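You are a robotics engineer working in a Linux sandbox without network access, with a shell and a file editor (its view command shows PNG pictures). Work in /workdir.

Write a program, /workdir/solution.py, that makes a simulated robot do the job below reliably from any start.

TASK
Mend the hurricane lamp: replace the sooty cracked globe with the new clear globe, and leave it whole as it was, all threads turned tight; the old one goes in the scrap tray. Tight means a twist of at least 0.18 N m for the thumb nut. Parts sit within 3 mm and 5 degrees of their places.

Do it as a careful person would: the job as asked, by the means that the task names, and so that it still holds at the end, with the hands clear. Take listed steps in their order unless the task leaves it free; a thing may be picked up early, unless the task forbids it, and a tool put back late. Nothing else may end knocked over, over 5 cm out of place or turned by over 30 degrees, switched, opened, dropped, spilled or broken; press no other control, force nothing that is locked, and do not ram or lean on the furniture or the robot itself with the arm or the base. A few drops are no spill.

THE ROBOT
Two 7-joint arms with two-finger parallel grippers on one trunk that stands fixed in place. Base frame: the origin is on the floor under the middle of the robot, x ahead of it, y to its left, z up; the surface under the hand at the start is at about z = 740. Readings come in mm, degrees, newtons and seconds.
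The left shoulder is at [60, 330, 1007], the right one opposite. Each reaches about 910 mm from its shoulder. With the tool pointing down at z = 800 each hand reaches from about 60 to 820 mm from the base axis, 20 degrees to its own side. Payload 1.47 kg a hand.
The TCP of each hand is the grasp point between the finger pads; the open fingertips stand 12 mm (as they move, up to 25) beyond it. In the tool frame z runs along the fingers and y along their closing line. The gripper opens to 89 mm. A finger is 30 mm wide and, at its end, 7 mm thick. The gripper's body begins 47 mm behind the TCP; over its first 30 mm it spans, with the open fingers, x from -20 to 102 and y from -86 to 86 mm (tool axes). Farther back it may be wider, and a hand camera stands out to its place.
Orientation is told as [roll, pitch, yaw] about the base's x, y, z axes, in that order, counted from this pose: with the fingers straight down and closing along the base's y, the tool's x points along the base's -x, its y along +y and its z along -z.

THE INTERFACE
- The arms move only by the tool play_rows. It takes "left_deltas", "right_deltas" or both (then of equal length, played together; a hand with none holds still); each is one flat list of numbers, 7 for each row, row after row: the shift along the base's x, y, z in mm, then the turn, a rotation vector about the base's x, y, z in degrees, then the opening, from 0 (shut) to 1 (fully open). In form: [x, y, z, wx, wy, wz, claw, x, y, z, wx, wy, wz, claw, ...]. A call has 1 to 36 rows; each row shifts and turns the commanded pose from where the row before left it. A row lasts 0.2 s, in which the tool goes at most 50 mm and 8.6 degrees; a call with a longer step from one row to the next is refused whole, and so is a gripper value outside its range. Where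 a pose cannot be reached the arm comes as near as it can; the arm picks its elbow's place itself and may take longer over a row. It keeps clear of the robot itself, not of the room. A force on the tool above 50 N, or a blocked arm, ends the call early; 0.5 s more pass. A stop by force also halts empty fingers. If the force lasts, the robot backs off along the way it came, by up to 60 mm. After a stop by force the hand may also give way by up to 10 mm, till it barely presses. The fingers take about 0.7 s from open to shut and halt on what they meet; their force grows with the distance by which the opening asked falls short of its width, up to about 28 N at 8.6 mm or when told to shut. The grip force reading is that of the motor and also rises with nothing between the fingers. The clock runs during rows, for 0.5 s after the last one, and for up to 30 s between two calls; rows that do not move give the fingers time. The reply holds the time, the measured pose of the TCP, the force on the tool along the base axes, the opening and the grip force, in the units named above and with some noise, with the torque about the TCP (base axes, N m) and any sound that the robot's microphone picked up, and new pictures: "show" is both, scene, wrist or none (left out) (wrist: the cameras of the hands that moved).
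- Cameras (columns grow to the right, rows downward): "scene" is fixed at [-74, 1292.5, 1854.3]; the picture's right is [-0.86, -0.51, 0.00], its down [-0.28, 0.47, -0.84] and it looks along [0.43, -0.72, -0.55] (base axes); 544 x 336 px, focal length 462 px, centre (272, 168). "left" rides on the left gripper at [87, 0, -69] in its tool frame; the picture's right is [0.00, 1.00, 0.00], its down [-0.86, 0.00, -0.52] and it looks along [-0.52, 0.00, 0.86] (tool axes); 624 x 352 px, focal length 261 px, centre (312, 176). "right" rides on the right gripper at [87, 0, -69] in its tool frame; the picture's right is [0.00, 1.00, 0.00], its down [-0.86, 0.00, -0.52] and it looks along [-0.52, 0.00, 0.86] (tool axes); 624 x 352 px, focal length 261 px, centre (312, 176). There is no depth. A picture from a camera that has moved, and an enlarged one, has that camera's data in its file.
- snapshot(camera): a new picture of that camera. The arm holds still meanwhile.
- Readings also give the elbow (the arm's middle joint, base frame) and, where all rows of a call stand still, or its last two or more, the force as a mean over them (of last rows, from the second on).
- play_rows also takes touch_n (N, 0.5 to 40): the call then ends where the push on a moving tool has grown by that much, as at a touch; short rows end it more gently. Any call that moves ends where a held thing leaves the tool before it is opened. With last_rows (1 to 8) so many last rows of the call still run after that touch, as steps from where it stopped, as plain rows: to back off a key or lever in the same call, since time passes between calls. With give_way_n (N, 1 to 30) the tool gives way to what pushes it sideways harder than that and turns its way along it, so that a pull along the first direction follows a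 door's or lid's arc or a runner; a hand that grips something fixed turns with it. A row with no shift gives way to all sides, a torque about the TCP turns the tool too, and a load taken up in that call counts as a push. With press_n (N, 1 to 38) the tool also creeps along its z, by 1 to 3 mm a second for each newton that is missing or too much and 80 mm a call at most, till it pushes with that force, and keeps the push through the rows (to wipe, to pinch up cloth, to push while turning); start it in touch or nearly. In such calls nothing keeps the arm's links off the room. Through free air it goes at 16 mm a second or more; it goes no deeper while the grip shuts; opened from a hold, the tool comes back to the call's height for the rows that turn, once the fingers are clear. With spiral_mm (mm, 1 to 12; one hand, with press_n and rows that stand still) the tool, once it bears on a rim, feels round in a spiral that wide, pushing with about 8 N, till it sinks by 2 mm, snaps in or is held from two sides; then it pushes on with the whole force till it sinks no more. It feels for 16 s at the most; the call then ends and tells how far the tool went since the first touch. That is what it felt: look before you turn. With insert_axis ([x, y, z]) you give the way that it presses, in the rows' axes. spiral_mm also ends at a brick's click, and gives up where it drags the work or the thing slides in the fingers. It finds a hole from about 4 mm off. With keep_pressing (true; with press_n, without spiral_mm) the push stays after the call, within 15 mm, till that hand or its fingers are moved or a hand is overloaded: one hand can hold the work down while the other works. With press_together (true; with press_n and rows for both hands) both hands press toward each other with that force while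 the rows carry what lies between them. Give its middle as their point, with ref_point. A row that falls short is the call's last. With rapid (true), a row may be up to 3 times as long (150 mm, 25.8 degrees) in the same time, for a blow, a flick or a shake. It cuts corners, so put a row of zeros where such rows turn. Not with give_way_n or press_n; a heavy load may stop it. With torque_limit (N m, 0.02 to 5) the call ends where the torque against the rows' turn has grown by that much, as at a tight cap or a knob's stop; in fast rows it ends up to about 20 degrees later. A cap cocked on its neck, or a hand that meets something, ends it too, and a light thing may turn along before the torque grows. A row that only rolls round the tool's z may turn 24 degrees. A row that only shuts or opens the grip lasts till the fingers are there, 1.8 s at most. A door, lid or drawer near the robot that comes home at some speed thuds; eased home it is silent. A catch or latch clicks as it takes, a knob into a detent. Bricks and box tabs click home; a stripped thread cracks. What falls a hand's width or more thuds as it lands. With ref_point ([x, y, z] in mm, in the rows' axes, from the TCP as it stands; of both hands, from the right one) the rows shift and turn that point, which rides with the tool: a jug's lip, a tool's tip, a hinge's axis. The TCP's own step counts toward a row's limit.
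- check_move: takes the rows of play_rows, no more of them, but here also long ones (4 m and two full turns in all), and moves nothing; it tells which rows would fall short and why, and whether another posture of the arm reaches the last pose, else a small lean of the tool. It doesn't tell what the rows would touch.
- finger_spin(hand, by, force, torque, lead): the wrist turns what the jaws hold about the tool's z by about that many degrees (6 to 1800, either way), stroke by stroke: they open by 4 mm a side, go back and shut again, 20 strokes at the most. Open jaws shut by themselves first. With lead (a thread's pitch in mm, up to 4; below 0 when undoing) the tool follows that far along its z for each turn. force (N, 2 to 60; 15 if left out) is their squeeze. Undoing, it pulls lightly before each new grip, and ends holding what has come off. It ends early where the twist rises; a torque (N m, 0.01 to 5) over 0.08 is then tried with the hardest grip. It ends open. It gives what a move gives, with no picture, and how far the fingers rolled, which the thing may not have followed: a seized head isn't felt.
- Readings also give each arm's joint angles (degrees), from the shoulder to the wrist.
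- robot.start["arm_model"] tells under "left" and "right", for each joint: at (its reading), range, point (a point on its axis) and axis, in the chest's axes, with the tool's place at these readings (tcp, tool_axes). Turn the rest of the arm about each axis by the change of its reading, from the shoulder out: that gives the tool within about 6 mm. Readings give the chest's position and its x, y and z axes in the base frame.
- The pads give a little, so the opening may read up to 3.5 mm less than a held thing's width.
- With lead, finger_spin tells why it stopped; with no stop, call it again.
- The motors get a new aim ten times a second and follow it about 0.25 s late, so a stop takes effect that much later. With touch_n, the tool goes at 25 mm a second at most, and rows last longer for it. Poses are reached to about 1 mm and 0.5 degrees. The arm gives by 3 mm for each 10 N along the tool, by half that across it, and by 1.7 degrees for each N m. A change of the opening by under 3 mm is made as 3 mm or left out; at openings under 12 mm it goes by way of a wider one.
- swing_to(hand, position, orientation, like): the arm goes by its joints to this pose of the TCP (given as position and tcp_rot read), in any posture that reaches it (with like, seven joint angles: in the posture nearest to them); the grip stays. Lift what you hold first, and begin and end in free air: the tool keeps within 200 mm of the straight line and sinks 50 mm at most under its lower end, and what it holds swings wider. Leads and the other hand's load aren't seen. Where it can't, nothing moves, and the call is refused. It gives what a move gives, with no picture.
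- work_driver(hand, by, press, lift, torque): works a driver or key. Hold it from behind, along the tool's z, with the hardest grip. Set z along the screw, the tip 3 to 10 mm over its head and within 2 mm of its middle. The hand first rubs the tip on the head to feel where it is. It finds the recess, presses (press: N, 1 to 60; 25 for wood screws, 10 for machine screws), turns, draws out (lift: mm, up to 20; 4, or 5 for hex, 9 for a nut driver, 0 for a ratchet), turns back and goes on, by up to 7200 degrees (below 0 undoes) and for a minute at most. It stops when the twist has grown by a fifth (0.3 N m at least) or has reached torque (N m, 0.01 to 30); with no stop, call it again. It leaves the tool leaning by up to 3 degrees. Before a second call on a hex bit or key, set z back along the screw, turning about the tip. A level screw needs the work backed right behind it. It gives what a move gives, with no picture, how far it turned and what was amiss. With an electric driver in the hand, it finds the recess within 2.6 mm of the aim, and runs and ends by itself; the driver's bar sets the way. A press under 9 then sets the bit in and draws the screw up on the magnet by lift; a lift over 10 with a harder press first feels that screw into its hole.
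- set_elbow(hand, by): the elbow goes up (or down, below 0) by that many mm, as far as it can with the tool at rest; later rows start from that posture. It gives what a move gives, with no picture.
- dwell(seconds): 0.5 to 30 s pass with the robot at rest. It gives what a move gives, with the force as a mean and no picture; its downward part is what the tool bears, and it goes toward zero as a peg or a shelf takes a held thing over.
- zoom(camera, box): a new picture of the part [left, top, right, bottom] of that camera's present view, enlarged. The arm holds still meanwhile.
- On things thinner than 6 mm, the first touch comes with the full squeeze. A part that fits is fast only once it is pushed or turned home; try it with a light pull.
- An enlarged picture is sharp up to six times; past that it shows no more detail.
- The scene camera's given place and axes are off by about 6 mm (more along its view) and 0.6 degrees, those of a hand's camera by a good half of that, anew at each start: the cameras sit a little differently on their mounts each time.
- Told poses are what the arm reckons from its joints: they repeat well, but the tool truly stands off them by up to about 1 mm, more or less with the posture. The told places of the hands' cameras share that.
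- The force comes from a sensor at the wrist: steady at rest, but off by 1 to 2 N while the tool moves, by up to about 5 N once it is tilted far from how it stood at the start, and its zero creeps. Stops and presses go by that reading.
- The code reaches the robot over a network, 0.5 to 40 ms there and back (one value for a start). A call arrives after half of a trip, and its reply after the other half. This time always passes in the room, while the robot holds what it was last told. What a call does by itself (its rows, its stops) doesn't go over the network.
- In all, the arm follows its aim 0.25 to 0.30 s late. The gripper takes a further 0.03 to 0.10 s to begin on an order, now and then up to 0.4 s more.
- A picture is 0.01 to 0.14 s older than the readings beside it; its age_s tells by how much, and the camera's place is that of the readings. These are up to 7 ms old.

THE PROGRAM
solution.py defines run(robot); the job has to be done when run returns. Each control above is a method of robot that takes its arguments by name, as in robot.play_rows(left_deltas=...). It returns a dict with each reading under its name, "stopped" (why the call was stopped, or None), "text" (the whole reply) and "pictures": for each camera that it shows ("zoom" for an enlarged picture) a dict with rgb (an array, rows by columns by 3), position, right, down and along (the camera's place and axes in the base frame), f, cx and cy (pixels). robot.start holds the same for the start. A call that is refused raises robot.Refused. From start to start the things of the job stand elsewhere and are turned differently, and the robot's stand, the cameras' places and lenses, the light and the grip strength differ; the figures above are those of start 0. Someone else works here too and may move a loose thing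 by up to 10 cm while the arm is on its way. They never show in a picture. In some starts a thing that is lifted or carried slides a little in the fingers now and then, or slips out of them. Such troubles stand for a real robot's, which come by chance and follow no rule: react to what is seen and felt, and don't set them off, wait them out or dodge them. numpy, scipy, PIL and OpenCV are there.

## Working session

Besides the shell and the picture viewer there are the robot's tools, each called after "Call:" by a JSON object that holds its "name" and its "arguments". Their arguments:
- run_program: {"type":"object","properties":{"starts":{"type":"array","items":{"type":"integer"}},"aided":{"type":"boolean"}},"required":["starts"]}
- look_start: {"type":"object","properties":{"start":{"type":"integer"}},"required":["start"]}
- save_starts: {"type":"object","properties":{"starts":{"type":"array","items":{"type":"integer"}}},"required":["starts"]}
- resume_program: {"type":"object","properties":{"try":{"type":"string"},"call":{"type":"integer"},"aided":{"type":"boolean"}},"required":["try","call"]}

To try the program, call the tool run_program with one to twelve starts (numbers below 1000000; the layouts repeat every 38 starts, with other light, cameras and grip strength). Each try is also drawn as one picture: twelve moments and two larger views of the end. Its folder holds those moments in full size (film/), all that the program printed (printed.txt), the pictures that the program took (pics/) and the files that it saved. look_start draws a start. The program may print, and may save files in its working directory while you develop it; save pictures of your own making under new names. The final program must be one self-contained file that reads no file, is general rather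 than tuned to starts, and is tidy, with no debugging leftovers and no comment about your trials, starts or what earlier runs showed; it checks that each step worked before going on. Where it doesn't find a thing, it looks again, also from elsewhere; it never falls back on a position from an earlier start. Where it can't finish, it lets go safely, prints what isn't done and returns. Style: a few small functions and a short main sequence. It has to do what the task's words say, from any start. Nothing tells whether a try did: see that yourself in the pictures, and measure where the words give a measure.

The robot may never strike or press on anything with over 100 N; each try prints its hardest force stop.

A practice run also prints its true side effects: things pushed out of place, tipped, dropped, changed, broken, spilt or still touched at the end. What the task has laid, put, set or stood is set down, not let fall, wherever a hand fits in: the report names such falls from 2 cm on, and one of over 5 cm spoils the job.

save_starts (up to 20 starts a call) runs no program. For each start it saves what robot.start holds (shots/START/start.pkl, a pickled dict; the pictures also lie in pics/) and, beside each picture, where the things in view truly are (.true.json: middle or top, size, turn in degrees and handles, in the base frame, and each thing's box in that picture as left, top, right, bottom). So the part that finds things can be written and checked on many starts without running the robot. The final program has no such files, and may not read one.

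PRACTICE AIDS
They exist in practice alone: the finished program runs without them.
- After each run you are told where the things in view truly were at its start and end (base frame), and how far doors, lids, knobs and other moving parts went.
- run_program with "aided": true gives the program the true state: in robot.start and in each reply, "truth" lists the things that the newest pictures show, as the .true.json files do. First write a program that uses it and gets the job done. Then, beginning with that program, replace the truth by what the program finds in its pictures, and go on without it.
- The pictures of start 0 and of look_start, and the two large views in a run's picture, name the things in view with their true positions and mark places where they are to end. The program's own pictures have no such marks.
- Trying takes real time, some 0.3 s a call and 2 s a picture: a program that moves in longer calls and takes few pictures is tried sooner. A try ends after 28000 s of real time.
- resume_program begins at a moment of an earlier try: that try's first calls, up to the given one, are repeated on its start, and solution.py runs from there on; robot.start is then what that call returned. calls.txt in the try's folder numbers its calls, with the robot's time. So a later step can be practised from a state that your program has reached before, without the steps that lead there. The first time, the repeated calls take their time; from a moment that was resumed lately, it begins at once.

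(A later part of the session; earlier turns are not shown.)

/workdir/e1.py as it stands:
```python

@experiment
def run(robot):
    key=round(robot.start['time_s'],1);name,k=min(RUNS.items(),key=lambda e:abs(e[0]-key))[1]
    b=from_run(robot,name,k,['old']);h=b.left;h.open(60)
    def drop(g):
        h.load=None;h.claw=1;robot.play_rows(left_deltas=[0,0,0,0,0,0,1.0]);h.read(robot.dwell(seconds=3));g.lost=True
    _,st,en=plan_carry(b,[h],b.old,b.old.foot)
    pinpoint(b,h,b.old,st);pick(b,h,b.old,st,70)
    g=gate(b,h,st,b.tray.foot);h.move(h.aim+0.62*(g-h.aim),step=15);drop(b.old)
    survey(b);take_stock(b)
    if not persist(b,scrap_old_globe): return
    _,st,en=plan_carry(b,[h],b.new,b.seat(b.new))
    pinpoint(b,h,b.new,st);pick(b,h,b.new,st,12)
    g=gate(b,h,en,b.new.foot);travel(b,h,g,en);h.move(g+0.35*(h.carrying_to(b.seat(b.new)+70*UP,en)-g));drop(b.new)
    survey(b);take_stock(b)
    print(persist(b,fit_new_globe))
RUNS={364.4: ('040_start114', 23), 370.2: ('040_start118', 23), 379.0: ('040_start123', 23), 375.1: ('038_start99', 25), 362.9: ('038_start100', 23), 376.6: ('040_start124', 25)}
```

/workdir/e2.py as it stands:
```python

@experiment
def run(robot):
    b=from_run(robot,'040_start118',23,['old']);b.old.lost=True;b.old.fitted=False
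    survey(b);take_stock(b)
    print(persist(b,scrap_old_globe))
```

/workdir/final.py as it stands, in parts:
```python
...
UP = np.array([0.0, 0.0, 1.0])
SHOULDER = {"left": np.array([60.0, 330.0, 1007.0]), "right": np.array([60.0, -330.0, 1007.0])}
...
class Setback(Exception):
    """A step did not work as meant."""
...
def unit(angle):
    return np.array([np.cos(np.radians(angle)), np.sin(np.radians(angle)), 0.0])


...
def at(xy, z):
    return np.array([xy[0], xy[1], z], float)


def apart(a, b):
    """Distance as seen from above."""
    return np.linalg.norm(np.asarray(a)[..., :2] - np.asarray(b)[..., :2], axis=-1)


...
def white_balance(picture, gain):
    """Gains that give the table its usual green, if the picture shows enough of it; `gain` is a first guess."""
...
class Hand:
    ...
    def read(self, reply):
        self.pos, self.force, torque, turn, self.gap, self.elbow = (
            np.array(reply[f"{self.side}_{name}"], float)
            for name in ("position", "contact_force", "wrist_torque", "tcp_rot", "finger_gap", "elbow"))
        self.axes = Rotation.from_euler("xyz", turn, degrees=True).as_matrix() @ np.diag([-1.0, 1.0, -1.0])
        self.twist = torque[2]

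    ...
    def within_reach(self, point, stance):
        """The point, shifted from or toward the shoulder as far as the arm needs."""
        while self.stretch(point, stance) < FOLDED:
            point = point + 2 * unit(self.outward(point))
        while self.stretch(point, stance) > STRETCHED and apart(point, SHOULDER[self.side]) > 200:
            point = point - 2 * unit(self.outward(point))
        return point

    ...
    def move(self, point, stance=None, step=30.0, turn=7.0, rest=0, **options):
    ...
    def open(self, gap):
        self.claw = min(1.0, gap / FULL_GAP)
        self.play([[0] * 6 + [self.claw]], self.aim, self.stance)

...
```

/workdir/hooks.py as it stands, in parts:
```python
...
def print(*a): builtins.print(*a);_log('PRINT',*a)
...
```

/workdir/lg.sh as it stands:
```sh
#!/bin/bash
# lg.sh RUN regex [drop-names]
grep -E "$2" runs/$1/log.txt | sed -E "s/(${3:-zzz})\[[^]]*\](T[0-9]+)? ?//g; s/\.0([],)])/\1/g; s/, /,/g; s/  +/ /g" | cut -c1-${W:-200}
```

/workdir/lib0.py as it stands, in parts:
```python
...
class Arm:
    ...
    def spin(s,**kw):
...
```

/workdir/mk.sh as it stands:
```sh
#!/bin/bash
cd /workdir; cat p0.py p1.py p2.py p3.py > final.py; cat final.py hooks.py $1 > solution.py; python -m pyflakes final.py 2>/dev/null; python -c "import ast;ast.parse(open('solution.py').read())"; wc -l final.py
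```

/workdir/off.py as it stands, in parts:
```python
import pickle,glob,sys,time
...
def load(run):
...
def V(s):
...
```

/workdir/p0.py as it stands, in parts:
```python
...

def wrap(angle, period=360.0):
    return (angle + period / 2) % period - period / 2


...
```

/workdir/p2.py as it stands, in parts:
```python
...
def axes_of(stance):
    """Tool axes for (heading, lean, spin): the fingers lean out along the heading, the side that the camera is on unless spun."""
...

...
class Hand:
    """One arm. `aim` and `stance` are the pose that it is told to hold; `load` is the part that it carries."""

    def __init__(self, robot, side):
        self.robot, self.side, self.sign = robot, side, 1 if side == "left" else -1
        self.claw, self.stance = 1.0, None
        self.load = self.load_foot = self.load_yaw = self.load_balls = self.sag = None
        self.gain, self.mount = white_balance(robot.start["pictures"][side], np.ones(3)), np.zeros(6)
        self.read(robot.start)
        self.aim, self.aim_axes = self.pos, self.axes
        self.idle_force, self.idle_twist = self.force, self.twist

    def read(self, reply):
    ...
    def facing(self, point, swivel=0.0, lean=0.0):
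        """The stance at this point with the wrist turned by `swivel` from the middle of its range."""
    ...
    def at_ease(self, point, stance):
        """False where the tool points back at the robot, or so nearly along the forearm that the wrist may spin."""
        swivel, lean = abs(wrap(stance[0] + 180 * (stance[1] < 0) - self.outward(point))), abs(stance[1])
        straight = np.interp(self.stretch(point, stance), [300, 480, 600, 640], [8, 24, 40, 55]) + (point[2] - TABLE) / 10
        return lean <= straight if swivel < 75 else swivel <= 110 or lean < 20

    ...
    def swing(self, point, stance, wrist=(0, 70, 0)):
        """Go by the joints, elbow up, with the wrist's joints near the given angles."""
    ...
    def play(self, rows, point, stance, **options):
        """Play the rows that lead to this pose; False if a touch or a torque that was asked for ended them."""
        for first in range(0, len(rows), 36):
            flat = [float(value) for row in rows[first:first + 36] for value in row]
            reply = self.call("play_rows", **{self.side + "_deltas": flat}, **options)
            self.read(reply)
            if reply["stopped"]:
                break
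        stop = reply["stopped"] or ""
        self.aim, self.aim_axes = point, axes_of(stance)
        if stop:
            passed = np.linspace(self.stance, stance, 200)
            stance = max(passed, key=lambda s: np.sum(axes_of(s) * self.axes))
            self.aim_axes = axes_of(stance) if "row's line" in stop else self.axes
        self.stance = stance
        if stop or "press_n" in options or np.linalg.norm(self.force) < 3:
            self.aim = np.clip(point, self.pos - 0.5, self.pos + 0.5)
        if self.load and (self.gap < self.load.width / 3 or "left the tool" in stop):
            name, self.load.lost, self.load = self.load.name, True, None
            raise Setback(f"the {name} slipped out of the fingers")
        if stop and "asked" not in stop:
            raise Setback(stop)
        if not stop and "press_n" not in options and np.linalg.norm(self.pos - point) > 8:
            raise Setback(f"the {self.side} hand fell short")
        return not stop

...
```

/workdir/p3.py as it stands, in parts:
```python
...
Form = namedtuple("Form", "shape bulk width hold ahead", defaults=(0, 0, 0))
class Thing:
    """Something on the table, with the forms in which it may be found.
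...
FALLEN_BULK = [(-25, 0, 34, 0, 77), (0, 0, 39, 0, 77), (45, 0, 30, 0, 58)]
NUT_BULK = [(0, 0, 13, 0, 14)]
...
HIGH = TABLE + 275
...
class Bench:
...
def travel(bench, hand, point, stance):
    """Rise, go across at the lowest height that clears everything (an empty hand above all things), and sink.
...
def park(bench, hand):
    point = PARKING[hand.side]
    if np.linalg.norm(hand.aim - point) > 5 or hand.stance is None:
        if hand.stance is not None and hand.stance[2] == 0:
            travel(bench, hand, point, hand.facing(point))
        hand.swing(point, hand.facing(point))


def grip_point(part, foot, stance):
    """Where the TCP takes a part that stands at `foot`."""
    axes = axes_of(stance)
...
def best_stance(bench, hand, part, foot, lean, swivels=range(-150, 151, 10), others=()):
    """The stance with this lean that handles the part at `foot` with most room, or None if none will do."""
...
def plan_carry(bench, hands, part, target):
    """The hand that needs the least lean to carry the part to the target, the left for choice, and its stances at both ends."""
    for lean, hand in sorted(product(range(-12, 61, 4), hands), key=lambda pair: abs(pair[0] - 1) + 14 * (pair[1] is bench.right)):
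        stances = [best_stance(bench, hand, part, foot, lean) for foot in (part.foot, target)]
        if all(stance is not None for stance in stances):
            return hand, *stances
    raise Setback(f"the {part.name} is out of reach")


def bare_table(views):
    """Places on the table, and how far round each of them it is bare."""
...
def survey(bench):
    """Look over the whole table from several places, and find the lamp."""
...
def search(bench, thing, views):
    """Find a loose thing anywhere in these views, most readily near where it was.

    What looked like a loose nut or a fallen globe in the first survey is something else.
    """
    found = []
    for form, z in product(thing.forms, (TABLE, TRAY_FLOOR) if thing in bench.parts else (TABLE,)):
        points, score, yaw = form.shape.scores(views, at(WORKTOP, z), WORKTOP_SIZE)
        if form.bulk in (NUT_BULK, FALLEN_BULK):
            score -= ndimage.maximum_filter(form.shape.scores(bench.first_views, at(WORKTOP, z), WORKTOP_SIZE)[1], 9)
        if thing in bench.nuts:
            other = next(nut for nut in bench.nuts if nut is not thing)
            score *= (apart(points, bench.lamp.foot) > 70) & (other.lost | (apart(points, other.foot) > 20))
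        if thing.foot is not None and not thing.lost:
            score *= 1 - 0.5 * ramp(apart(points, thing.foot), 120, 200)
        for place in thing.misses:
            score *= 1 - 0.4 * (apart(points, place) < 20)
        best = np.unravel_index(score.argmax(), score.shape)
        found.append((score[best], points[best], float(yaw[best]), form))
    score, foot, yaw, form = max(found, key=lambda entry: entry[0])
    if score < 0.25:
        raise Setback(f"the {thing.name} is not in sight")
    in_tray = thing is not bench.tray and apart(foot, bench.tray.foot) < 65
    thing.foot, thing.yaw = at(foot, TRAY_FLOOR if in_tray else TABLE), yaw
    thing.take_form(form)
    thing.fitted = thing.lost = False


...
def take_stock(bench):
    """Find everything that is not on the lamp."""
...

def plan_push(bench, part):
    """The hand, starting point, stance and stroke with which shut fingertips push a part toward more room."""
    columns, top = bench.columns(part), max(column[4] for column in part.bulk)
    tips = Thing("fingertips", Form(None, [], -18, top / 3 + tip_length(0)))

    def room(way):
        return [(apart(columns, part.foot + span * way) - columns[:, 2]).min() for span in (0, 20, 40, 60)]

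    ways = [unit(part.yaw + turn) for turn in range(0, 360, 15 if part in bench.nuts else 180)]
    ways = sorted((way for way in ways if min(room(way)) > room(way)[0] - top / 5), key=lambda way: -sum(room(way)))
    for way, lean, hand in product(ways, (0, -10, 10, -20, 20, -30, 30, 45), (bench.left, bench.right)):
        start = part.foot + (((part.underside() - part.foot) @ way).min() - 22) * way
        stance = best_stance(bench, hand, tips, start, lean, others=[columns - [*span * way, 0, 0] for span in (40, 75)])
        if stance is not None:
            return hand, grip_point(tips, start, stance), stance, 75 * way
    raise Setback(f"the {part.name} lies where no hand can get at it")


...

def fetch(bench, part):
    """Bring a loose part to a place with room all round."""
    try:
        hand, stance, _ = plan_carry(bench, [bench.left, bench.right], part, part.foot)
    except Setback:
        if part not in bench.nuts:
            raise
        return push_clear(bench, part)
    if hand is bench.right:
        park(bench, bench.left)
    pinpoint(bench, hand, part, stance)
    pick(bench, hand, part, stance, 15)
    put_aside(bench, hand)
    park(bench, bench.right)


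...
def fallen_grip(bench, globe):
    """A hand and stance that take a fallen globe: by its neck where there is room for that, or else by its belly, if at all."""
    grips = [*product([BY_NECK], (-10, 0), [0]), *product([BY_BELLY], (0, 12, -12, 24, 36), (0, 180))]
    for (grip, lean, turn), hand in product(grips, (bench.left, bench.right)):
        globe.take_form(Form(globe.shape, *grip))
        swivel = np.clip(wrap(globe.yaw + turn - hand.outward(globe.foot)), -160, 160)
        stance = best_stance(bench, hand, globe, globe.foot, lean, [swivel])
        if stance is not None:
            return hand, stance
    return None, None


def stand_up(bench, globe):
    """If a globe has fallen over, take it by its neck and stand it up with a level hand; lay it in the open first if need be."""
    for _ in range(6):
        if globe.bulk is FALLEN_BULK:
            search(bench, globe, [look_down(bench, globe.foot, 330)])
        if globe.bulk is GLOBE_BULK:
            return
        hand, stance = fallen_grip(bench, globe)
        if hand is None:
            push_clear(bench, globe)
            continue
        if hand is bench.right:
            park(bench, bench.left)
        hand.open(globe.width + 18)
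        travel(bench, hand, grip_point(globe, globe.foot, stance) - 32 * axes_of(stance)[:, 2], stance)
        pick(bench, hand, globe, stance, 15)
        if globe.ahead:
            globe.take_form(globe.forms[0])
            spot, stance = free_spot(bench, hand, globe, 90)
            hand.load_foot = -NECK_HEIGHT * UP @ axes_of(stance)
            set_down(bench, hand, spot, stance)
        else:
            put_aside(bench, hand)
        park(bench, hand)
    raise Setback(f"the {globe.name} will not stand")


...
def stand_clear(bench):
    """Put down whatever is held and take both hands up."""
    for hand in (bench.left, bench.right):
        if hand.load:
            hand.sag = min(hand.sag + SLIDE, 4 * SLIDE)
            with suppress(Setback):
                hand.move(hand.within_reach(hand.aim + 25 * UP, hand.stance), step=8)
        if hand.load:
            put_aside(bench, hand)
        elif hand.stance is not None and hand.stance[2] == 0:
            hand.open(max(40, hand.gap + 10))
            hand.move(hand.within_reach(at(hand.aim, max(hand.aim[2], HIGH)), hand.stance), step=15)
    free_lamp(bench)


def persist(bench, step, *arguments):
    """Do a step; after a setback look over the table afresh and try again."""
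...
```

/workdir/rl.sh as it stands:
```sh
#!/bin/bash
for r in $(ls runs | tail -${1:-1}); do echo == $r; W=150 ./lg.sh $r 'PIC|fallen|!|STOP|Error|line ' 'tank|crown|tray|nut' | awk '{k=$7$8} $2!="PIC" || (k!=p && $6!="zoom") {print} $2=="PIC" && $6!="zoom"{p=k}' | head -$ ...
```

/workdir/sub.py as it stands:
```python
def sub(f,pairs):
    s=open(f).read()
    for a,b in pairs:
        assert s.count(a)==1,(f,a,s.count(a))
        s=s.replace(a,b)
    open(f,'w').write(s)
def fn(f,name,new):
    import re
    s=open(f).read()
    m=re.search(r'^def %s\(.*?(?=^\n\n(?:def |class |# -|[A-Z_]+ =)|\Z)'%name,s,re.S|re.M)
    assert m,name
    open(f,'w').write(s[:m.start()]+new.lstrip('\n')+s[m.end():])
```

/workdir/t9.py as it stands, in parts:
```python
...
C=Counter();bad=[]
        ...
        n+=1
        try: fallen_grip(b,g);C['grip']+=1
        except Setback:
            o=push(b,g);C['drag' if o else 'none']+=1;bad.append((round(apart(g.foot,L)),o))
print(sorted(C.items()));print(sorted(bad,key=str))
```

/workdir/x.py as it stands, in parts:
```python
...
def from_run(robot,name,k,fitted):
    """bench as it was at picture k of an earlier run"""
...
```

```bash
cd /workdir && python - <<'E'
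from sub import *
s=open('p3.py').read()
i=s.index('def plan_push');j=s.index('def fetch')
s=s[:i]+s[j:];open('p3.py','w').write(s)
sub('p3.py',[('''    try:
        hand, stance, _ = plan_carry(bench, [bench.left, bench.right], part, part.foot)
    except Setback:
        if part not in bench.nuts:
            raise
        return push_clear(bench, part)
''','''    hand, stance, _ = plan_carry(bench, [bench.left, bench.right], part, part.foot)
'''),
('''    for lean, hand in sorted(product(range(-12, 61, 4), hands), key=lambda pair: abs(pair[0] - 1) + 14 * (pair[1] is bench.right)):
''','''    choices = sorted(product(range(-12, 61, 4), hands), key=lambda pair: abs(pair[0] - 1) + 14 * (pair[1] is bench.right))
    for lean, hand in [*choices, *product((-18, -24, -30), hands)]:
'''),
('''def stand_up(bench, globe):''','''def plan_push(bench, globe):
    """The hand, starting point, stance and stroke with which shut fingertips push a fallen globe lengthwise toward more room."""
    columns, tips = bench.columns(globe), Thing("fingertips", Form(None, [], -18, 52))
    ends = [(unit(globe.yaw), 80), (-unit(globe.yaw), 100)]
    ends.sort(key=lambda end: -(apart(columns, globe.foot + 60 * end[0]) - columns[:, 2]).min())
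    for (way, behind), lean, hand in product(ends, (0, -10, 10, -20, 20, -30, 30, 45), (bench.left, bench.right)):
        start, passed = globe.foot - (behind + 8) * way, [columns - [*span * way, 0, 0] for span in (40, 80)]
        stance = best_stance(bench, hand, tips, start, lean, others=passed)
        if stance is not None:
            return hand, grip_point(tips, start, stance), stance, 85 * way
    raise Setback(f"the {globe.name} lies where no hand can get at it")


def push_clear(bench, globe):
    hand, point, stance, stroke = plan_push(bench, globe)
    park(bench, bench.left if hand is bench.right else bench.right)
    hand.open(0)
    travel(bench, hand, point, stance)
    hand.move(hand.within_reach(point + stroke, stance), step=3, touch_n=8)
    globe.foot = globe.foot + 0.7 * at(hand.pos - point, 0)
    hand.move(hand.aim - stroke / 8 + 10 * UP, step=5)
    park(bench, bench.right)


def stand_up(bench, globe):''')])
sub('t9.py',[('''        try: fallen_grip(b,g);C['grip']+=1
        except Setback:
''','''        if fallen_grip(b,g)[0]: C['grip']+=1
        else:
''')])
E
cat exp.py e2.py > x.py; ./mk.sh x.py; OMP_NUM_THREADS=1 timeout 550 python t9.py globe
```

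```text
1423 final.py
[('drag', 23), ('grip', 88), ('none', 3)]
[(101, ('l-20', 136)), (101, ('l0', 128)), (101, ('l0', 139)), (101, ('l20', 105)), (102, ('l-10', 108)), (102, ('l-10', 144)), (102, ('l-20', 135)), (103, ('l-10', 120)), (104, ('l0', 141)), (106, ('l-20', 143)), (107, None), (110, ('r0', 88)), (111, None), (112, ('l0', 159)), (114, None), (115, ('r-20', 163)), (116, ('r-20', 160)), (121, ('l0', 60)), (126, ('l0', 105)), (137, ('l0', 72)), (144, ('l0', 159)), (169, ('l0', 133)), (187, ('r0', 119)), (195, ('l-20', 223)), (228, ('l0', 181)), (228, ('l0', 296))]
```

Call:
{"name": "resume_program", "arguments": {"try": "047_start118", "call": 243, "aided": true}}

```text
start 118: the program ran to its end; ended at 663 s after 105 calls; force stops 0; side effects: none; picture: runs/052_start118/film.png
truly, at the start (base frame, mm): lamp tank middle [585.0, 116.0, 831.0], turned -110.0 degrees; clear globe middle [536.0, -64.0, 795.0], turned 174.0 degrees; lamp crown middle [585.0, 116.0, 934.0], turned -110.0 degrees; thumb nut middle [609.0, 180.0, 918.0], turned -110.0 degrees; thumb nut middle [562.0, 52.0, 918.0], turned -110.0 degrees; sooty cracked globe middle [585.0, 116.0, 851.0], turned -110.0 degrees; scrap tray top [681.0, -167.0, 744.0], turned -9.0 degrees
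truly, at the end (base frame, mm): lamp tank middle [584.0, 118.0, 831.0], turned -108.0 degrees; clear globe middle [536.0, -64.0, 795.0], turned 174.0 degrees; lamp crown middle [520.0, 289.0, 776.0], turned -93.0 degrees; thumb nut middle [440.0, 190.0, 747.0], turned -55.0 degrees; thumb nut middle [441.0, 50.0, 747.0], turned -154.0 degrees; sooty cracked globe middle [679.0, -166.0, 799.0], turned 9.0 degrees
True
```

```bash
cd /workdir && W=150 ./lg.sh $(ls runs | tail -1) 'PIC|push|fallen|!|STOP|PRINT|free_spot|plan_carry' 'crown|tray|nut|clear' | awk '{k=$6$7$8} $2!="PIC" || (k!=p && $5!="zoom") {print} $2=="PIC" {p=k}' | sed 's/call [0-9]* snapshot//' | head -24
```

```text
 407.2 PIC 0  tank[584,118,831,-108] sooty[646,194,777,-6]T101
 445.1 fallen_grip old globe -> (None,None)
 445.1 > push_clear old globe
 445.1 plan_push old globe -> (L,[688.73,102.64,794.23],[30.21,-10,0],[-34.57,77.65,-0])
 481.4 PIC 5  tank[584,118,831,-108] sooty[620,240,777,26]T91
 481.4 fallen_grip old globe -> (L,[-60,0,0])
 508.5 free_spot L old globe 0 -> ([380,-50,740],[-39.9,0,0])
 549.2 PIC 6  tank[584,118,831,-108] sooty[386,-56,777,45]T91 
 549.2 fallen_grip old globe -> (L,[-42,-10,0])
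 576.1 free_spot L old globe 90 -> ([360,130,740],[-113.69,90,0])
 612.4 plan_carry (L,R) old globe [684,-164,744] -> (R,[56.92,0,0],[14.9,0,0])
 624.4 PIC 7  tank[584,118,831,-108] sooty[352,120,795,51]
 641.7 PIC 9  tank[584,118,831,-108] sooty[652,-39,931,9] 
 657.1 PIC 10  tank[584,118,831,-108] sooty[679,-166,799,9] 
 663.2 PRINT True
```

```bash
cd /workdir && python - <<'E'
from sub import *
fn('p3.py','plan_push','''
def plan_push(bench, globe):
    """The hand, starting point, stance and stroke with which shut fingertips push a fallen globe lengthwise to where there is room."""
    columns, tips = bench.columns(globe), Thing("fingertips", Form(None, [], -18, 52))
    for lean, hand, (turn, behind) in product((0, -10, 10, -20, 20, -30, 30, 45), (bench.left, bench.right), ((0, 88), (180, 108))):
        way = unit(globe.yaw + turn)
        start, passed = globe.foot - behind * way, [columns - [*span * way, 0, 0] for span in (40, 80)]
        if (apart(columns, globe.foot + 60 * way) - columns[:, 2]).min() > 45:
            stance = best_stance(bench, hand, tips, start, lean, others=passed)
            if stance is not None:
                return hand, grip_point(tips, start, stance), stance, 85 * way
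    raise Setback(f"the {globe.name} lies where no hand can get at it")
''')
E
cat exp.py e1.py > x.py; ./mk.sh x.py; OMP_NUM_THREADS=1 timeout 550 python t9.py globe | cut -c1-600
```

```text
1423 final.py
[('drag', 15), ('grip', 88), ('none', 11)]
[(101, ('l-20', 136)), (101, ('l0', 128)), (101, ('l0', 139)), (101, None), (102, ('l-10', 144)), (102, ('l-20', 135)), (102, None), (103, ('l0', 127)), (104, ('l0', 141)), (106, ('l-20', 143)), (107, None), (110, None), (111, None), (112, ('l0', 159)), (114, None), (115, ('r-20', 163)), (116, ('r-20', 160)), (121, None), (126, None), (137, None), (144, None), (169, ('l0', 133)), (187, ('r0', 119)), (195, None), (228, ('l0', 284)), (228, ('l0', 296))]
```

Call:
{"name": "resume_program", "arguments": {"try": "040_start114", "call": 224, "aided": true}}

```text
start 114: the program ran to its end; ended at 508 s after 68 calls; force stops 0; side effects: none; picture: runs/053_start114/film.png
truly, at the start (base frame, mm): lamp tank middle [490.0, 167.0, 831.0], turned -62.0 degrees; clear globe middle [505.0, 8.0, 795.0], turned -102.0 degrees; lamp crown middle [490.0, 167.0, 934.0], turned -62.0 degrees; thumb nut middle [458.0, 227.0, 918.0], turned -62.0 degrees; thumb nut middle [521.0, 107.0, 918.0], turned -62.0 degrees; sooty cracked globe middle [490.0, 167.0, 851.0], turned -62.0 degrees; scrap tray top [722.0, -61.0, 744.0], turned -85.0 degrees
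truly, at the end (base frame, mm): lamp tank middle [488.0, 166.0, 831.0], turned -61.0 degrees; clear globe middle [505.0, 8.0, 795.0], turned -102.0 degrees; lamp crown middle [562.0, 331.0, 776.0], turned -79.0 degrees; thumb nut middle [420.0, 331.0, 747.0], turned -19.0 degrees; thumb nut middle [341.0, 111.0, 747.0], turned -35.0 degrees; sooty cracked globe middle [364.0, -8.0, 795.0], turned 75.0 degrees; scrap tray top [722.0, -61.0, 744.0], turned -85.0 degrees; scrap tray middle [722.0, -61.0, 752.0], turned -85.0 degrees
scrap old globe: the left hand fell short
scrap old globe: the left hand fell short
scrap old globe: the left hand fell short
scrap old globe: the left hand fell short
scrap old globe: the left hand fell short
scrap old globe: the left hand fell short
scrap old globe: the left hand fell short
scrap old globe: the left hand fell short
scrap old globe: the left hand fell short
```

Call:
{"name": "resume_program", "arguments": {"try": "040_start123", "call": 233, "aided": true}}

```text
start 123: the program ran to its end; ended at 910 s after 213 calls; force stops 0; side effects: hurr globe old on the floor; hurr globe old was dropped, not set down; picture: runs/054_start123/film.png
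truly, at the start (base frame, mm): lamp tank middle [670.0, 351.0, 831.0], turned -178.0 degrees; clear globe middle [465.0, 152.0, 795.0], turned 36.0 degrees; lamp crown middle [670.0, 351.0, 934.0], turned -178.0 degrees; thumb nut middle [738.0, 353.0, 918.0], turned -178.0 degrees; thumb nut middle [602.0, 348.0, 918.0], turned -178.0 degrees; sooty cracked globe middle [670.0, 351.0, 851.0], turned -178.0 degrees; scrap tray top [726.0, 186.0, 744.0], turned 88.0 degrees; perch ring middle [615.0, 620.0, 746.0], turned -90.0 degrees
truly, at the end (base frame, mm): lamp tank middle [671.0, 347.0, 831.0], turned -174.0 degrees; clear globe middle [465.0, 152.0, 795.0], turned 36.0 degrees; lamp crown middle [561.0, 230.0, 776.0], turned -98.0 degrees; thumb nut middle [540.0, 449.0, 747.0], turned -142.0 degrees; thumb nut middle [500.0, 310.0, 747.0], turned 169.0 degrees; sooty cracked globe middle [534.0, -648.0, 37.0], turned -79.0 degrees; scrap tray top [726.0, 187.0, 744.0], turned 88.0 degrees
scrap old globe: the right hand fell short
scrap old globe: the right hand fell short
scrap old globe: the old globe is not in sight
scrap old globe: the old globe is not in sight
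scrap old globe: the right hand fell short
scrap old globe: the right hand fell short
scrap old globe: the right hand fell short
scrap old globe: the right hand fell short
scrap old globe: the right hand fell short
```

```bash
cd /workdir && ./rl.sh 2 22
```

```text
== 053_start114
 373.4 PIC 0 call 6 snapshot clear[505,8,795,-102] sooty[488,166,851,-61] 
 396.9 PIC 1 call 19 snapshot clear[505,8,795,-102] sooty[651,146,777,137]T102
 435.6 fallen_grip old globe -> (L,[36,-10,0])
 495.9 ! play call 46 left the left hand fell short to [314.3,-39,1100] [31.42,90,0] pos [314.4,-39.5,888.3] F [0.1,0.6,1.1] gap 69.6 J [117,44,-34,11
 497.6 ! play call 48 left the left hand fell short to [314.3,-39,1015] [31.42,90,0] pos [314.5,-39.4,888] F [0,0.9,0.7] gap 79.6 J [117,44,-34,112,-5
 499.3 ! play call 50 left the left hand fell short to [314.3,-39,1015] [31.42,90,0] pos [314.5,-39.4,888] F [0,0.9,0.7] gap 88.3 J [117,44,-34,112,-5
 500.8 ! play call 52 left the left hand fell short to [314.3,-39,1015] [31.42,90,0] pos [314.5,-39.4,888] F [0,0.9,0.5] gap 88.3 J [117,44,-34,112,-5
 502.4 ! play call 54 left the left hand fell short to [314.3,-39,1015] [31.42,90,0] pos [314.5,-39.4,888] F [-0.1,0.9,0.7] gap 88.3 J [117,44,-34,112
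 503.9 ! play call 56 left the left hand fell short to [314.3,-39,1015] [31.42,90,0] pos [314.5,-39.4,888] F [0,1,0.8] gap 88.3 J [117,44,-34,112,-51,
 505.4 ! play call 58 left the left hand fell short to [314.3,-39,1015] [31.42,90,0] pos [314.5,-39.4,888] F [-0.1,0.9,0.7] gap 88.3 J [117,44,-34,112
 507.0 ! play call 60 left the left hand fell short to [314.3,-39,1015] [31.42,90,0] pos [314.5,-39.4,888] F [0,0.9,0.7] gap 88.3 J [117,44,-34,112,-5
 508.5 ! play call 62 left the left hand fell short to [314.3,-39,1015] [31.42,90,0] pos [314.5,-39.4,888] F [0,0.9,0.8] gap 88.3 J [117,44,-34,112,-5
== 054_start123
 387.9 PIC 0 call 6 snapshot clear[465,152,795,36] sooty[671,348,851,-174] 
 413.8 PIC 1 call 20 snapshot clear[465,152,795,36] sooty[534,-648,37,-79]T102
 461.7 ! play call 32 right the right hand fell short to [139.17,362.45,1015] [31.03,44,0] pos [198.4,138.7,1014.6] F [0.6,-0.5,-0.8] gap 72.1 J [-8,-
 524.0 ! play call 55 right the right hand fell short to [134.81,376.5,1015] [41.94,44,0] pos [193.8,147.8,1015.3] F [0.3,-0.7,-0.5] gap 72.1 J [-7,-5
 661.1 ! play call 113 right the right hand fell short to [161.06,363.13,1015] [81.7,40,0] pos [202,181.6,1015.4] F [-0.1,-0.4,0] gap 72.1 J [2,-26,70
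 723.9 ! play call 136 right the right hand fell short to [128.73,364.18,1015] [73.83,40,0] pos [184.2,160.9,1014.6] F [0.2,-0.6,-0.2] gap 72.1 J [3,-
 786.0 ! play call 160 right the right hand fell short to [162.24,361.89,1015] [81.59,40,0] pos [204.6,182.7,1015.2] F [0.5,-0.5,0.1] gap 72.1 J [2,-2
 847.2 ! play call 183 right the right hand fell short to [153.92,358.45,1015] [61.22,40,0] pos [201.3,165,1014.8] F [0.5,-0.1,0.1] gap 72.1 J [-3,-38
 909.6 ! play call 207 right the right hand fell short to [133.72,367.95,1015] [83.97,40,0] pos [185.8,172.1,1016] F [0.3,-0.3,0.2] gap 72.1 J [6,-29,
```

```bash
cd /workdir && python - <<'E'
from sub import *
sub('p0.py',[('''def wrap(angle''','''class FellShort(Setback):
    """An arm could not follow its rows."""


def wrap(angle''')])
sub('p2.py',[('raise Setback(f"the {self.side} hand fell short")','raise FellShort(f"the {self.side} hand fell short")'),
('''        """False where the tool points back at the robot, or so nearly along the forearm that the wrist may spin."""
''','''        """False where the wrist is by the trunk, or the tool points back at it or so nearly along the forearm that it may spin."""
        if (point - 247 * axes_of(stance)[:, 2])[0] < 180:
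            return False
''')])
sub('p3.py',[('''            travel(bench, hand, point, hand.facing(point))
        hand.swing(point''','''            try:
                travel(bench, hand, point, hand.facing(point))
            except FellShort:
                upright = hand.facing(hand.aim)
                hand.swing(hand.within_reach(at(hand.aim, point[2]), upright), upright)
        hand.swing(point'''),
('''            hand.move(hand.within_reach(at(hand.aim, max(hand.aim[2], HIGH)), hand.stance), step=15)
''','''            with suppress(FellShort):
                hand.move(hand.within_reach(at(hand.aim, max(hand.aim[2], HIGH)), hand.stance), step=15)
'''),
('''    found = []
''','''    places, free = bare_table(bench.first_views)
    found, low, high = [], places[free > 20].min(0) - 35, places[free > 20].max(0) + 35
'''),
('''        if form.bulk in (NUT_BULK, FALLEN_BULK):
            score -=''','''        score *= np.all((low < points) & (points < high), -1)
        if form.bulk in (NUT_BULK, FALLEN_BULK):
            score -='''),
('Find a loose thing anywhere in these views,','Find a loose thing anywhere on the table in these views,')])
E
cat > t.py <<'E'
exec(open('off.py').read().split("if __name__")[0])
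import os
for r in sorted(os.listdir('runs')):
    if r[:3] not in('040','049'): continue
    S=load(r);g=np.ones(3);vs=[]
    for s in S[:4]: g=s['gain']=white_balance(s['pic'],g);vs.append(V(s))
    p,f=bare_table(vs);lo,hi=p[f>20].min(0)-35,p[f>20].max(0)+35
    T={}
    for s in S[:4]: T.update(s['T'])
    print(r[9:],lo[:2],hi[:2],[int(min((T[n][0][0]-lo)[:2].min(),(hi-T[n][0][0])[:2].min())) for n in('clear globe','scrap tray')],end=' | ')
E
cat exp.py e1.py > x.py; ./mk.sh x.py; python t.py
```

```text
1436 final.py
114 [ 225. -225.] [1075.  725.] [233, 164] | 115 [ 225. -225.] [1075.  725.] [190, 217] | 116 [ 185. -285.] [1055.  725.] [88, 271] | 117 [ 185. -265.] [1075.  725.] [193, 130] | 118 [ 285. -285.] [1075.  725.] [221, 118] | 119 [ 285. -225.] [1075.  725.] [172, 96] | 120 [ 225. -285.] [1075.  725.] [175, 190] | 121 [ 185. -285.] [1055.  725.] [212, 136] | 122 [ 285. -265.] [1075.  725.] [347, 120] | 123 [ 245. -125.] [1075.  725.] [220, 311] | 124 [ 245. -125.] [1075.  725.] [161, 127] | 141 [ 165. -285.] [1055.  725.] [156, 143] | 125 [ 265. -225.] [1075.  725.] [150, 102] | 126 [ 225. -165.] [1075.  725.] [175, 147] | 127 [ 225. -225.] [1075.  725.] [156, 178] | 128 [ 225. -185.] [1075.  725.] [211, 160] | 129 [ 245. -185.] [1075.  725.] [162, 189] | 130 [ 285. -165.] [1075.  725.] [291, 115] | 131 [ 225. -225.] [1075.  725.] [267, 116] | 132 [ 205. -385.] [1075.  725.] [329, 296] | 133 [ 285. -325.] [1075.  725.] [141, 101] | 134 [ 225. -225.] [1075.  725.] [196, 102] | 135 [ 185. -225.] [1055.  725.] [227, 233] | 136 [ 285. -325.] [1075.  725.] [213, 233] | 
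```

Call:
{"name": "resume_program", "arguments": {"try": "040_start114", "call": 224, "aided": true}}

```text
start 114: the program crashed; ended at 646 s after 128 calls; force stops 0; side effects: hurr globe broken; picture: runs/055_start114/film.png
truly, at the start (base frame, mm): lamp tank middle [490.0, 167.0, 831.0], turned -62.0 degrees; clear globe middle [505.0, 8.0, 795.0], turned -102.0 degrees; lamp crown middle [490.0, 167.0, 934.0], turned -62.0 degrees; thumb nut middle [458.0, 227.0, 918.0], turned -62.0 degrees; thumb nut middle [521.0, 107.0, 918.0], turned -62.0 degrees; sooty cracked globe middle [490.0, 167.0, 851.0], turned -62.0 degrees; scrap tray top [722.0, -61.0, 744.0], turned -85.0 degrees
truly, at the end (base frame, mm): lamp tank middle [488.0, 166.0, 831.0], turned -61.0 degrees; clear globe middle [5200.0, -2796.0, -59976.0], turned 96.0 degrees; lamp crown middle [562.0, 331.0, 776.0], turned -79.0 degrees; thumb nut middle [420.0, 331.0, 747.0], turned -19.0 degrees; thumb nut middle [328.0, 113.0, 747.0], turned -38.0 degrees; sooty cracked globe middle [721.0, -61.0, 799.0], turned -72.0 degrees
scrap old globe: the old globe is not where it was
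Traceback (most recent call last):
  File "solution.py", line 1530, in run
    try: f(robot)
         ~^^^^^^^
  File "solution.py", line 1573, in run
    survey(b);take_stock(b)
              ~~~~~~~~~~^^^
  File "solution.py", line 1457, in g
    try: r=f(*a,**k)
           ~^^^^^^^^
  File "solution.py", line 785, in take_stock
    search(bench, part, bench.views)
    ~~~~~~^^^^^^^^^^^^^^^^^^^^^^^^^^
  File "solution.py", line 1457, in g
    try: r=f(*a,**k)
           ~^^^^^^^^
  File "solution.py", line 761, in search
    raise Setback(f"the {thing.name} is not in sight")
<run_path>.Setback: the new globe is not in sight
```

Call:
{"name": "resume_program", "arguments": {"try": "038_start100", "call": 218, "aided": true}}

```text
start 100: the program ran to its end; ended at 1023 s after 232 calls; force stops 0; side effects: hurr globe old was dropped, not set down; picture: runs/056_start100/film.png
truly, at the start (base frame, mm): lamp tank middle [629.0, 234.0, 831.0], turned -95.0 degrees; clear globe middle [474.0, -10.0, 795.0], turned 179.0 degrees; lamp crown middle [629.0, 234.0, 934.0], turned -95.0 degrees; thumb nut middle [636.0, 301.0, 918.0], turned -95.0 degrees; thumb nut middle [623.0, 166.0, 918.0], turned -95.0 degrees; sooty cracked globe middle [629.0, 234.0, 851.0], turned -95.0 degrees; scrap tray top [795.0, -49.0, 744.0], turned 67.0 degrees
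truly, at the end (base frame, mm): lamp tank middle [629.0, 236.0, 831.0], turned -94.0 degrees; clear globe middle [474.0, -10.0, 795.0], turned 179.0 degrees; lamp crown middle [560.0, 410.0, 776.0], turned -79.0 degrees; thumb nut middle [481.0, 290.0, 747.0], turned -41.0 degrees; thumb nut middle [481.0, 171.0, 747.0], turned -95.0 degrees; sooty cracked globe middle [872.0, 110.0, 777.0], turned 23.0 degrees; scrap tray top [795.0, -49.0, 744.0], turned 67.0 degrees; scrap tray middle [795.0, -49.0, 752.0], turned 67.0 degrees; leaflet middle [1068.0, 183.0, 873.0], turned -92.0 degrees
scrap old globe: the left hand fell short
scrap old globe: the left hand fell short
scrap old globe: the left hand fell short
scrap old globe: the left hand fell short
scrap old globe: the left hand fell short
scrap old globe: the left hand fell short
scrap old globe: the left hand fell short
scrap old globe: the left hand fell short
scrap old globe: the left hand fell short
```

```bash
cd /workdir && ./rl.sh 2 18
```

```text
== 055_start114
 373.5 PIC 0 call 6 snapshot clear[505,8,795,-102] sooty[488,166,851,-61] 
 397.1 PIC 1 call 19 snapshot clear[505,8,795,-102] sooty[637,201,777,-80]T102
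 438.6 fallen_grip old globe -> (L,[24,-10,0])
 514.6 PIC 6 call 56 snapshot clear[505,8,795,-102] sooty[422,400,795,-110]
 587.8 PIC 12 call 86 snapshot clear[505,8,795,-102] sooty[781,53,930,-72] 
 603.5 PIC 13 call 93 snapshot clear[505,8,795,-102] sooty[721,-61,799,-72] 
 639.9 PIC 16 call 114 snapshot clear[5200,-2796,-59976,96]T65 sooty[721,-61,799,-72]
 File "solution.py",line 1530,in run
 File "solution.py",line 1573,in run
 File "solution.py",line 1457,in g
 File "solution.py",line 785,in take_stock
 File "solution.py",line 1457,in g
 File "solution.py",line 761,in search
== 056_start100
 372.6 PIC 0 call 6 snapshot clear[474,-10,795,179] sooty[630,236,851,-93] 
 396.4 PIC 1 call 19 snapshot clear[474,-10,795,179] sooty[872,110,777,23]T102
 437.8 fallen_grip old globe -> (None,None)
 449.2 ! play call 32 left the left hand fell short to [740.75,173.16,1015] [-143.06,-10,0] pos [772.4,137.6,1014] F [-0.1,0.7,0.1] gap 0.0 J [10,62,2
 510.6 fallen_grip old globe -> (None,None)
 521.4 ! play call 56 left the left hand fell short to [740.75,173.16,1015] [-143.06,-10,0] pos [772.8,138.2,1014.5] F [0,0.9,0] gap 0.0 J [13,63,12,1
 584.7 fallen_grip old globe -> (None,None)
 596.0 ! play call 80 left the left hand fell short to [740.78,171.27,1015] [-143.21,-10,0] pos [773.2,139.8,1014.3] F [0.4,0.5,-0.1] gap 0.0 J [7,62,
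 655.2 fallen_grip old globe -> (None,None)
 666.2 ! play call 105 left the left hand fell short to [740.75,173.16,1015] [-143.06,-10,0] pos [773.2,139.1,1014.7] F [0.5,0.8,0.1] gap 0.0 J [10,61
 729.0 fallen_grip old globe -> (None,None)
 739.8 ! play call 129 left the left hand fell short to [740.75,173.16,1015] [-143.06,-10,0] pos [771.6,139.4,1014.2] F [0.8,0.9,-0.2] gap 0.0 J [10,6
 801.5 fallen_grip old globe -> (None,None)
 812.4 ! play call 154 left the left hand fell short to [740.75,173.16,1015] [-143.06,-10,0] pos [772.5,140.5,1013.7] F [0.9,0.5,0.4] gap 0.0 J [7,62,
 869.6 fallen_grip old globe -> (None,None)
 880.3 ! play call 178 left the left hand fell short to [740.75,173.16,1015] [-143.06,-10,0] pos [771.3,139.8,1014] F [0.7,0.4,0.8] gap 0.0 J [9,59,21
 940.0 fallen_grip old globe -> (None,None)
 951.3 ! play call 202 left the left hand fell short to [740.75,173.16,1015] [-143.06,-10,0] pos [773.9,138,1014.5] F [0.3,0.5,0.5] gap 0.0 J [10,60,2
```

```bash
cd /workdir && grep -E 'plan_push|! play|find OLD_F' runs/056_start100/log.txt | head -3 | cut -c1-220; W=170 ./lg.sh 055_start114 'PIC|PRINT|free_spot|lower|find OLD|creep' 'tank|crown|tray|clear' | sed -n 7,22p
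```

```text
 437.8     plan_push old globe -> (L,[785.57, 162.83, 794.23],[-143.06, -10.0, 0.0],[73.61, -42.5, 0.0])
 449.2     ! play call 32 left the left hand fell short to [740.75, 173.16, 1015.0] [-143.06, -10.0, 0.0] pos [772.4, 137.6, 1014.0] F [-0.1, 0.7, 0.1] gap 0.0 J [10, 62, 26, 19, -22, 87, -9]
 510.6     plan_push old globe -> (L,[785.57, 162.83, 794.23],[-143.06, -10.0, 0.0],[73.61, -42.5, 0.0])
 401.3 PIC 3 call 23 snapshot nut[420,331,747,-19] nut[341,111,747,-35] sooty[637,201,777,-80]T102
 402.7 PIC 4 call 25 snapshot nut[420,331,747,-19] nut[341,111,747,-35] sooty[637,201,777,-80]T102
 438.6 creep L [567.1,210.79,979.69] -> None pos [566.8,210.8,979.3] F [-0.1,1.1,0.9] tw -0.05 gap 88.3 J [-7,-2,20,122,1,44,-1]
 438.6 PIC 5 call 29 snapshot nut[420,331,747,-19] nut[341,111,747,-35] sooty[637,201,777,-80]T102 
 460.1 creep L [687.57,222.74,802.78] -> None pos [686.6,224.3,804.4] F [0.2,1,0.8] tw 0 gap 72.5 J [-2,51,16,68,-8,70,36]
 463.6 creep L [682.49,220.48,771.26] -> None pos [683.1,220.9,772.1] F [0.1,1.1,0.9] tw 0.01 gap 72.5 J [-2,53,16,70,-8,66,36]
 466.3 free_spot L old globe 90 -> ([400,450,740],[-70.56,90,0])
 485.7 creep L [400,450,865] -> None pos [398.8,449.5,864.9] F [0,1,-0.6] tw -0.06 gap 52.8 J [-48,34,-8,122,58,107,-163]
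 489.7 lower L [400,450,844] -> 2.4 pos [398.9,450,846.4] F [-0.1,1.2,1.1] tw -0.05 gap 52.8 J [-48,38,-8,121,58,106,-164]
 514.6 creep L [389.47,466.85,902.62] -> None pos [389.1,466.3,902.3] F [-0.1,0.8,0.7] tw -0.03 gap 72.0 J [-2,-19,-30,147,13,51,-100]
 514.6 PIC 6 call 56 snapshot nut[420,331,747,-19] nut[341,111,747,-35] sooty[422,400,795,-110]
 514.6 find OLD_GLOBE [398.91,450.18,740] 30 -> ([415.16,425.18,740],0,0.0638)
 514.6 PRINT scrap old globe: the old globe is not where it was
 528.7 PIC 7 call 67 snapshot nut[420,331,747,-19] nut[341,111,747,-35] sooty[422,400,795,-110]
 530.1 PIC 8 call 69 snapshot nut[420,331,747,-19] nut[341,111,747,-35] sooty[422,400,795,-110]
 532.9 PIC 9 call 71 snapshot nut[420,331,747,-19] nut[341,111,747,-35] sooty[422,400,795,-110]
```

```bash
cd /workdir && python - <<'E'
from sub import *
sub('p2.py',[('''            raise FellShort(f"the {self.side} hand fell short")''','''            self.balks.append((point, stance))
            raise FellShort(f"the {self.side} hand fell short")'''),
('''self.claw, self.stance = 1.0, None''','''self.claw, self.stance, self.balks = 1.0, None, []'''),
('''`load` is the part that it carries."""''','''`load` is the part that it carries.

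    `balks` are the poses that it has fallen short of.
    """'''),
('''        """False where the wrist is by the trunk, or the tool points back at it or so nearly along the forearm that it may spin."""
        if (point - 247 * axes_of(stance)[:, 2])[0] < 180:
            return False
''','''        """False near a balk or the trunk, and where the tool points backward or so nearly along the forearm that it may spin."""
        wrist = point - 247 * axes_of(stance)[:, 2]
        if wrist[0] < 180 or any(apart(point, p) < 200 and abs(stance - s).sum() < 40 for p, s in self.balks):
            return False
''')])
E
cat > e2.py <<'E'

@experiment
def run(robot):
    b=from_run(robot,'038_start100',23,['old']);b.old.lost=True;b.old.fitted=False
    survey(b);take_stock(b)
    print(persist(b,scrap_old_globe))
E
cat exp.py e2.py > x.py; ./mk.sh x.py; grep -n dwell runs/056_start100/calls.txt
```

```text
1441 final.py
222:222 364.0 s dwell
236:236 386.4 s dwell
```

Call:
{"name": "resume_program", "arguments": {"try": "056_start100", "call": 236, "aided": true}}

```text
start 100: the program ran to its end; ended at 2202 s after 629 calls; force stops 0; side effects: hurr globe old was dropped, not set down; picture: runs/057_start100/film.png
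truly, at the start (base frame, mm): lamp tank middle [629.0, 234.0, 831.0], turned -95.0 degrees; clear globe middle [474.0, -10.0, 795.0], turned 179.0 degrees; lamp crown middle [629.0, 234.0, 934.0], turned -95.0 degrees; thumb nut middle [636.0, 301.0, 918.0], turned -95.0 degrees; thumb nut middle [623.0, 166.0, 918.0], turned -95.0 degrees; sooty cracked globe middle [629.0, 234.0, 851.0], turned -95.0 degrees; scrap tray top [795.0, -49.0, 744.0], turned 67.0 degrees
truly, at the end (base frame, mm): lamp tank middle [629.0, 236.0, 831.0], turned -94.0 degrees; clear globe middle [474.0, -10.0, 795.0], turned 179.0 degrees; lamp crown middle [560.0, 410.0, 776.0], turned -79.0 degrees; thumb nut middle [481.0, 290.0, 747.0], turned -41.0 degrees; thumb nut middle [481.0, 171.0, 747.0], turned -95.0 degrees; sooty cracked globe middle [872.0, 110.0, 777.0], turned 23.0 degrees; scrap tray top [795.0, -49.0, 744.0], turned 67.0 degrees; scrap tray middle [795.0, -49.0, 752.0], turned 67.0 degrees; leaflet middle [1068.0, 183.0, 873.0], turned -92.0 degrees; perch ring middle [715.0, 570.0, 746.0], turned -90.0 degrees
scrap old globe: the left hand fell short
scrap old globe: the left hand fell short
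scrap old globe: the old globe will not stand
scrap old globe: the old globe will not stand
scrap old globe: the old globe will not stand
scrap old globe: the old globe will not stand
scrap old globe: the old globe will not stand
scrap old globe: the old globe will not stand
scrap old globe: the old globe will not stand
False
```

```bash
cd /workdir && ./rl.sh 1 18; python off.py 2 0.8 $(ls runs | tail -1) 1 4
```

```text
== 057_start100
 397.6 PIC 0 call 7 snapshot clear[474,-10,795,179] sooty[872,110,777,23]T102
 438.8 fallen_grip old globe -> (None,None)
 450.2 ! play call 20 left the left hand fell short to [740.75,173.16,1015] [-143.06,-10,0] pos [772,139,1014.1] F [0.2,0.6,-0.3] gap 0.0 J [9,62,29,1
 512.5 fallen_grip old globe -> (None,None)
 523.4 ! play call 44 left the left hand fell short to [740.32,169.34,1015] [116.79,-10,0] pos [773.4,137.6,1013.4] F [0.2,0.4,-0.4] gap 0.0 J [13,60,
 581.3 fallen_grip old globe -> (None,None)
 612.5 fallen_grip old globe -> (None,None)
 643.8 fallen_grip old globe -> (None,None)
 675.8 fallen_grip old globe -> (None,None)
 707.9 fallen_grip old globe -> (None,None)
 739.1 fallen_grip old globe -> (None,None)
 820.1 fallen_grip old globe -> (None,None)
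 852.1 fallen_grip old globe -> (None,None)
 882.7 fallen_grip old globe -> (None,None)
 915.1 fallen_grip old globe -> (None,None)
 945.7 fallen_grip old globe -> (None,None)
 976.1 fallen_grip old globe -> (None,None)
1058.7 fallen_grip old globe -> (None,None)
```

View /workdir/v/a.png

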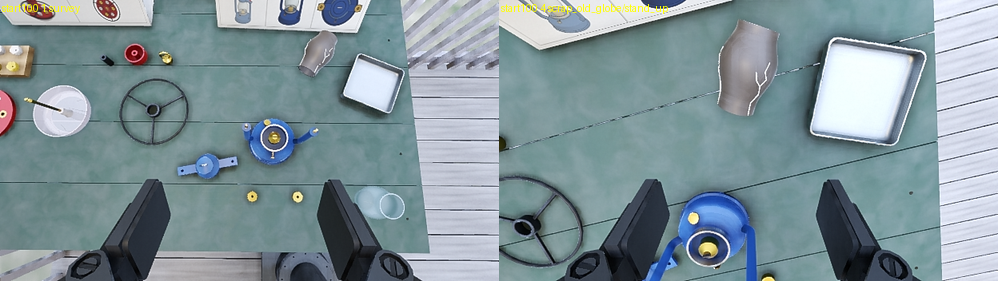

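```bash
cd /workdir && python - <<'E'
from sub import *
sub('p3.py',[('(0, 12, -12, 24, 36), (0, 180))]','(0, 12, -12, 24, 36, 44, 50), (0, 180))]'),
('''        if (apart(columns, globe.foot + 60 * way) - columns[:, 2]).min() > 45:
''','''        end = globe.foot + 60 * way
        if (apart(columns, end) - columns[:, 2]).min() > 45 and apart(end, SHOULDER[hand.side]) < 780:
''')])
E
cat exp.py e2.py > x.py; ./mk.sh x.py
```

```text
1442 final.py
```

Call:
{"name": "resume_program", "arguments": {"try": "056_start100", "call": 236, "aided": true}}

```text
start 100: the program ran to its end; ended at 941 s after 189 calls; force stops 0; side effects: hurr globe old was dropped, not set down; picture: runs/058_start100/film.png
truly, at the start (base frame, mm): lamp tank middle [629.0, 234.0, 831.0], turned -95.0 degrees; clear globe middle [474.0, -10.0, 795.0], turned 179.0 degrees; lamp crown middle [629.0, 234.0, 934.0], turned -95.0 degrees; thumb nut middle [636.0, 301.0, 918.0], turned -95.0 degrees; thumb nut middle [623.0, 166.0, 918.0], turned -95.0 degrees; sooty cracked globe middle [629.0, 234.0, 851.0], turned -95.0 degrees; scrap tray top [795.0, -49.0, 744.0], turned 67.0 degrees
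truly, at the end (base frame, mm): lamp tank middle [629.0, 236.0, 831.0], turned -94.0 degrees; clear globe middle [474.0, -10.0, 795.0], turned 179.0 degrees; lamp crown middle [560.0, 410.0, 776.0], turned -79.0 degrees; thumb nut middle [481.0, 290.0, 747.0], turned -41.0 degrees; thumb nut middle [481.0, 171.0, 747.0], turned -95.0 degrees; sooty cracked globe middle [872.0, 110.0, 777.0], turned 23.0 degrees; scrap tray top [795.0, -49.0, 744.0], turned 67.0 degrees; scrap tray middle [795.0, -49.0, 752.0], turned 67.0 degrees; leaflet middle [1068.0, 183.0, 873.0], turned -92.0 degrees
scrap old globe: the old globe lies where no hand can get at it
scrap old globe: the old globe lies where no hand can get at it
scrap old globe: the old globe lies where no hand can get at it
scrap old globe: the old globe lies where no hand can get at it
scrap old globe: the old globe lies where no hand can get at it
scrap old globe: the old globe lies where no hand can get at it
scrap old globe: the old globe lies where no hand can get at it
scrap old globe: the old globe lies where no hand can get at it
scrap old globe: the old globe lies where no hand can get at it
False
```

```bash
cd /workdir && ./rl.sh 1 14
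```

```text
== 058_start100
 396.4 PIC 0 call 7 snapshot clear[474,-10,795,179] sooty[872,110,777,23]T102
 438.6 fallen_grip old globe -> (None,None)
 438.6 ! plan_push old globe the old globe lies where no hand can get at it
 500.9 fallen_grip old globe -> (None,None)
 500.9 ! plan_push old globe the old globe lies where no hand can get at it
 565.7 fallen_grip old globe -> (None,None)
 565.7 ! plan_push old globe the old globe lies where no hand can get at it
 629.0 fallen_grip old globe -> (None,None)
 629.0 ! plan_push old globe the old globe lies where no hand can get at it
 691.7 fallen_grip old globe -> (None,None)
 691.7 ! plan_push old globe the old globe lies where no hand can get at it
 752.9 fallen_grip old globe -> (None,None)
 752.9 ! plan_push old globe the old globe lies where no hand can get at it
 812.7 fallen_grip old globe -> (None,None)
```

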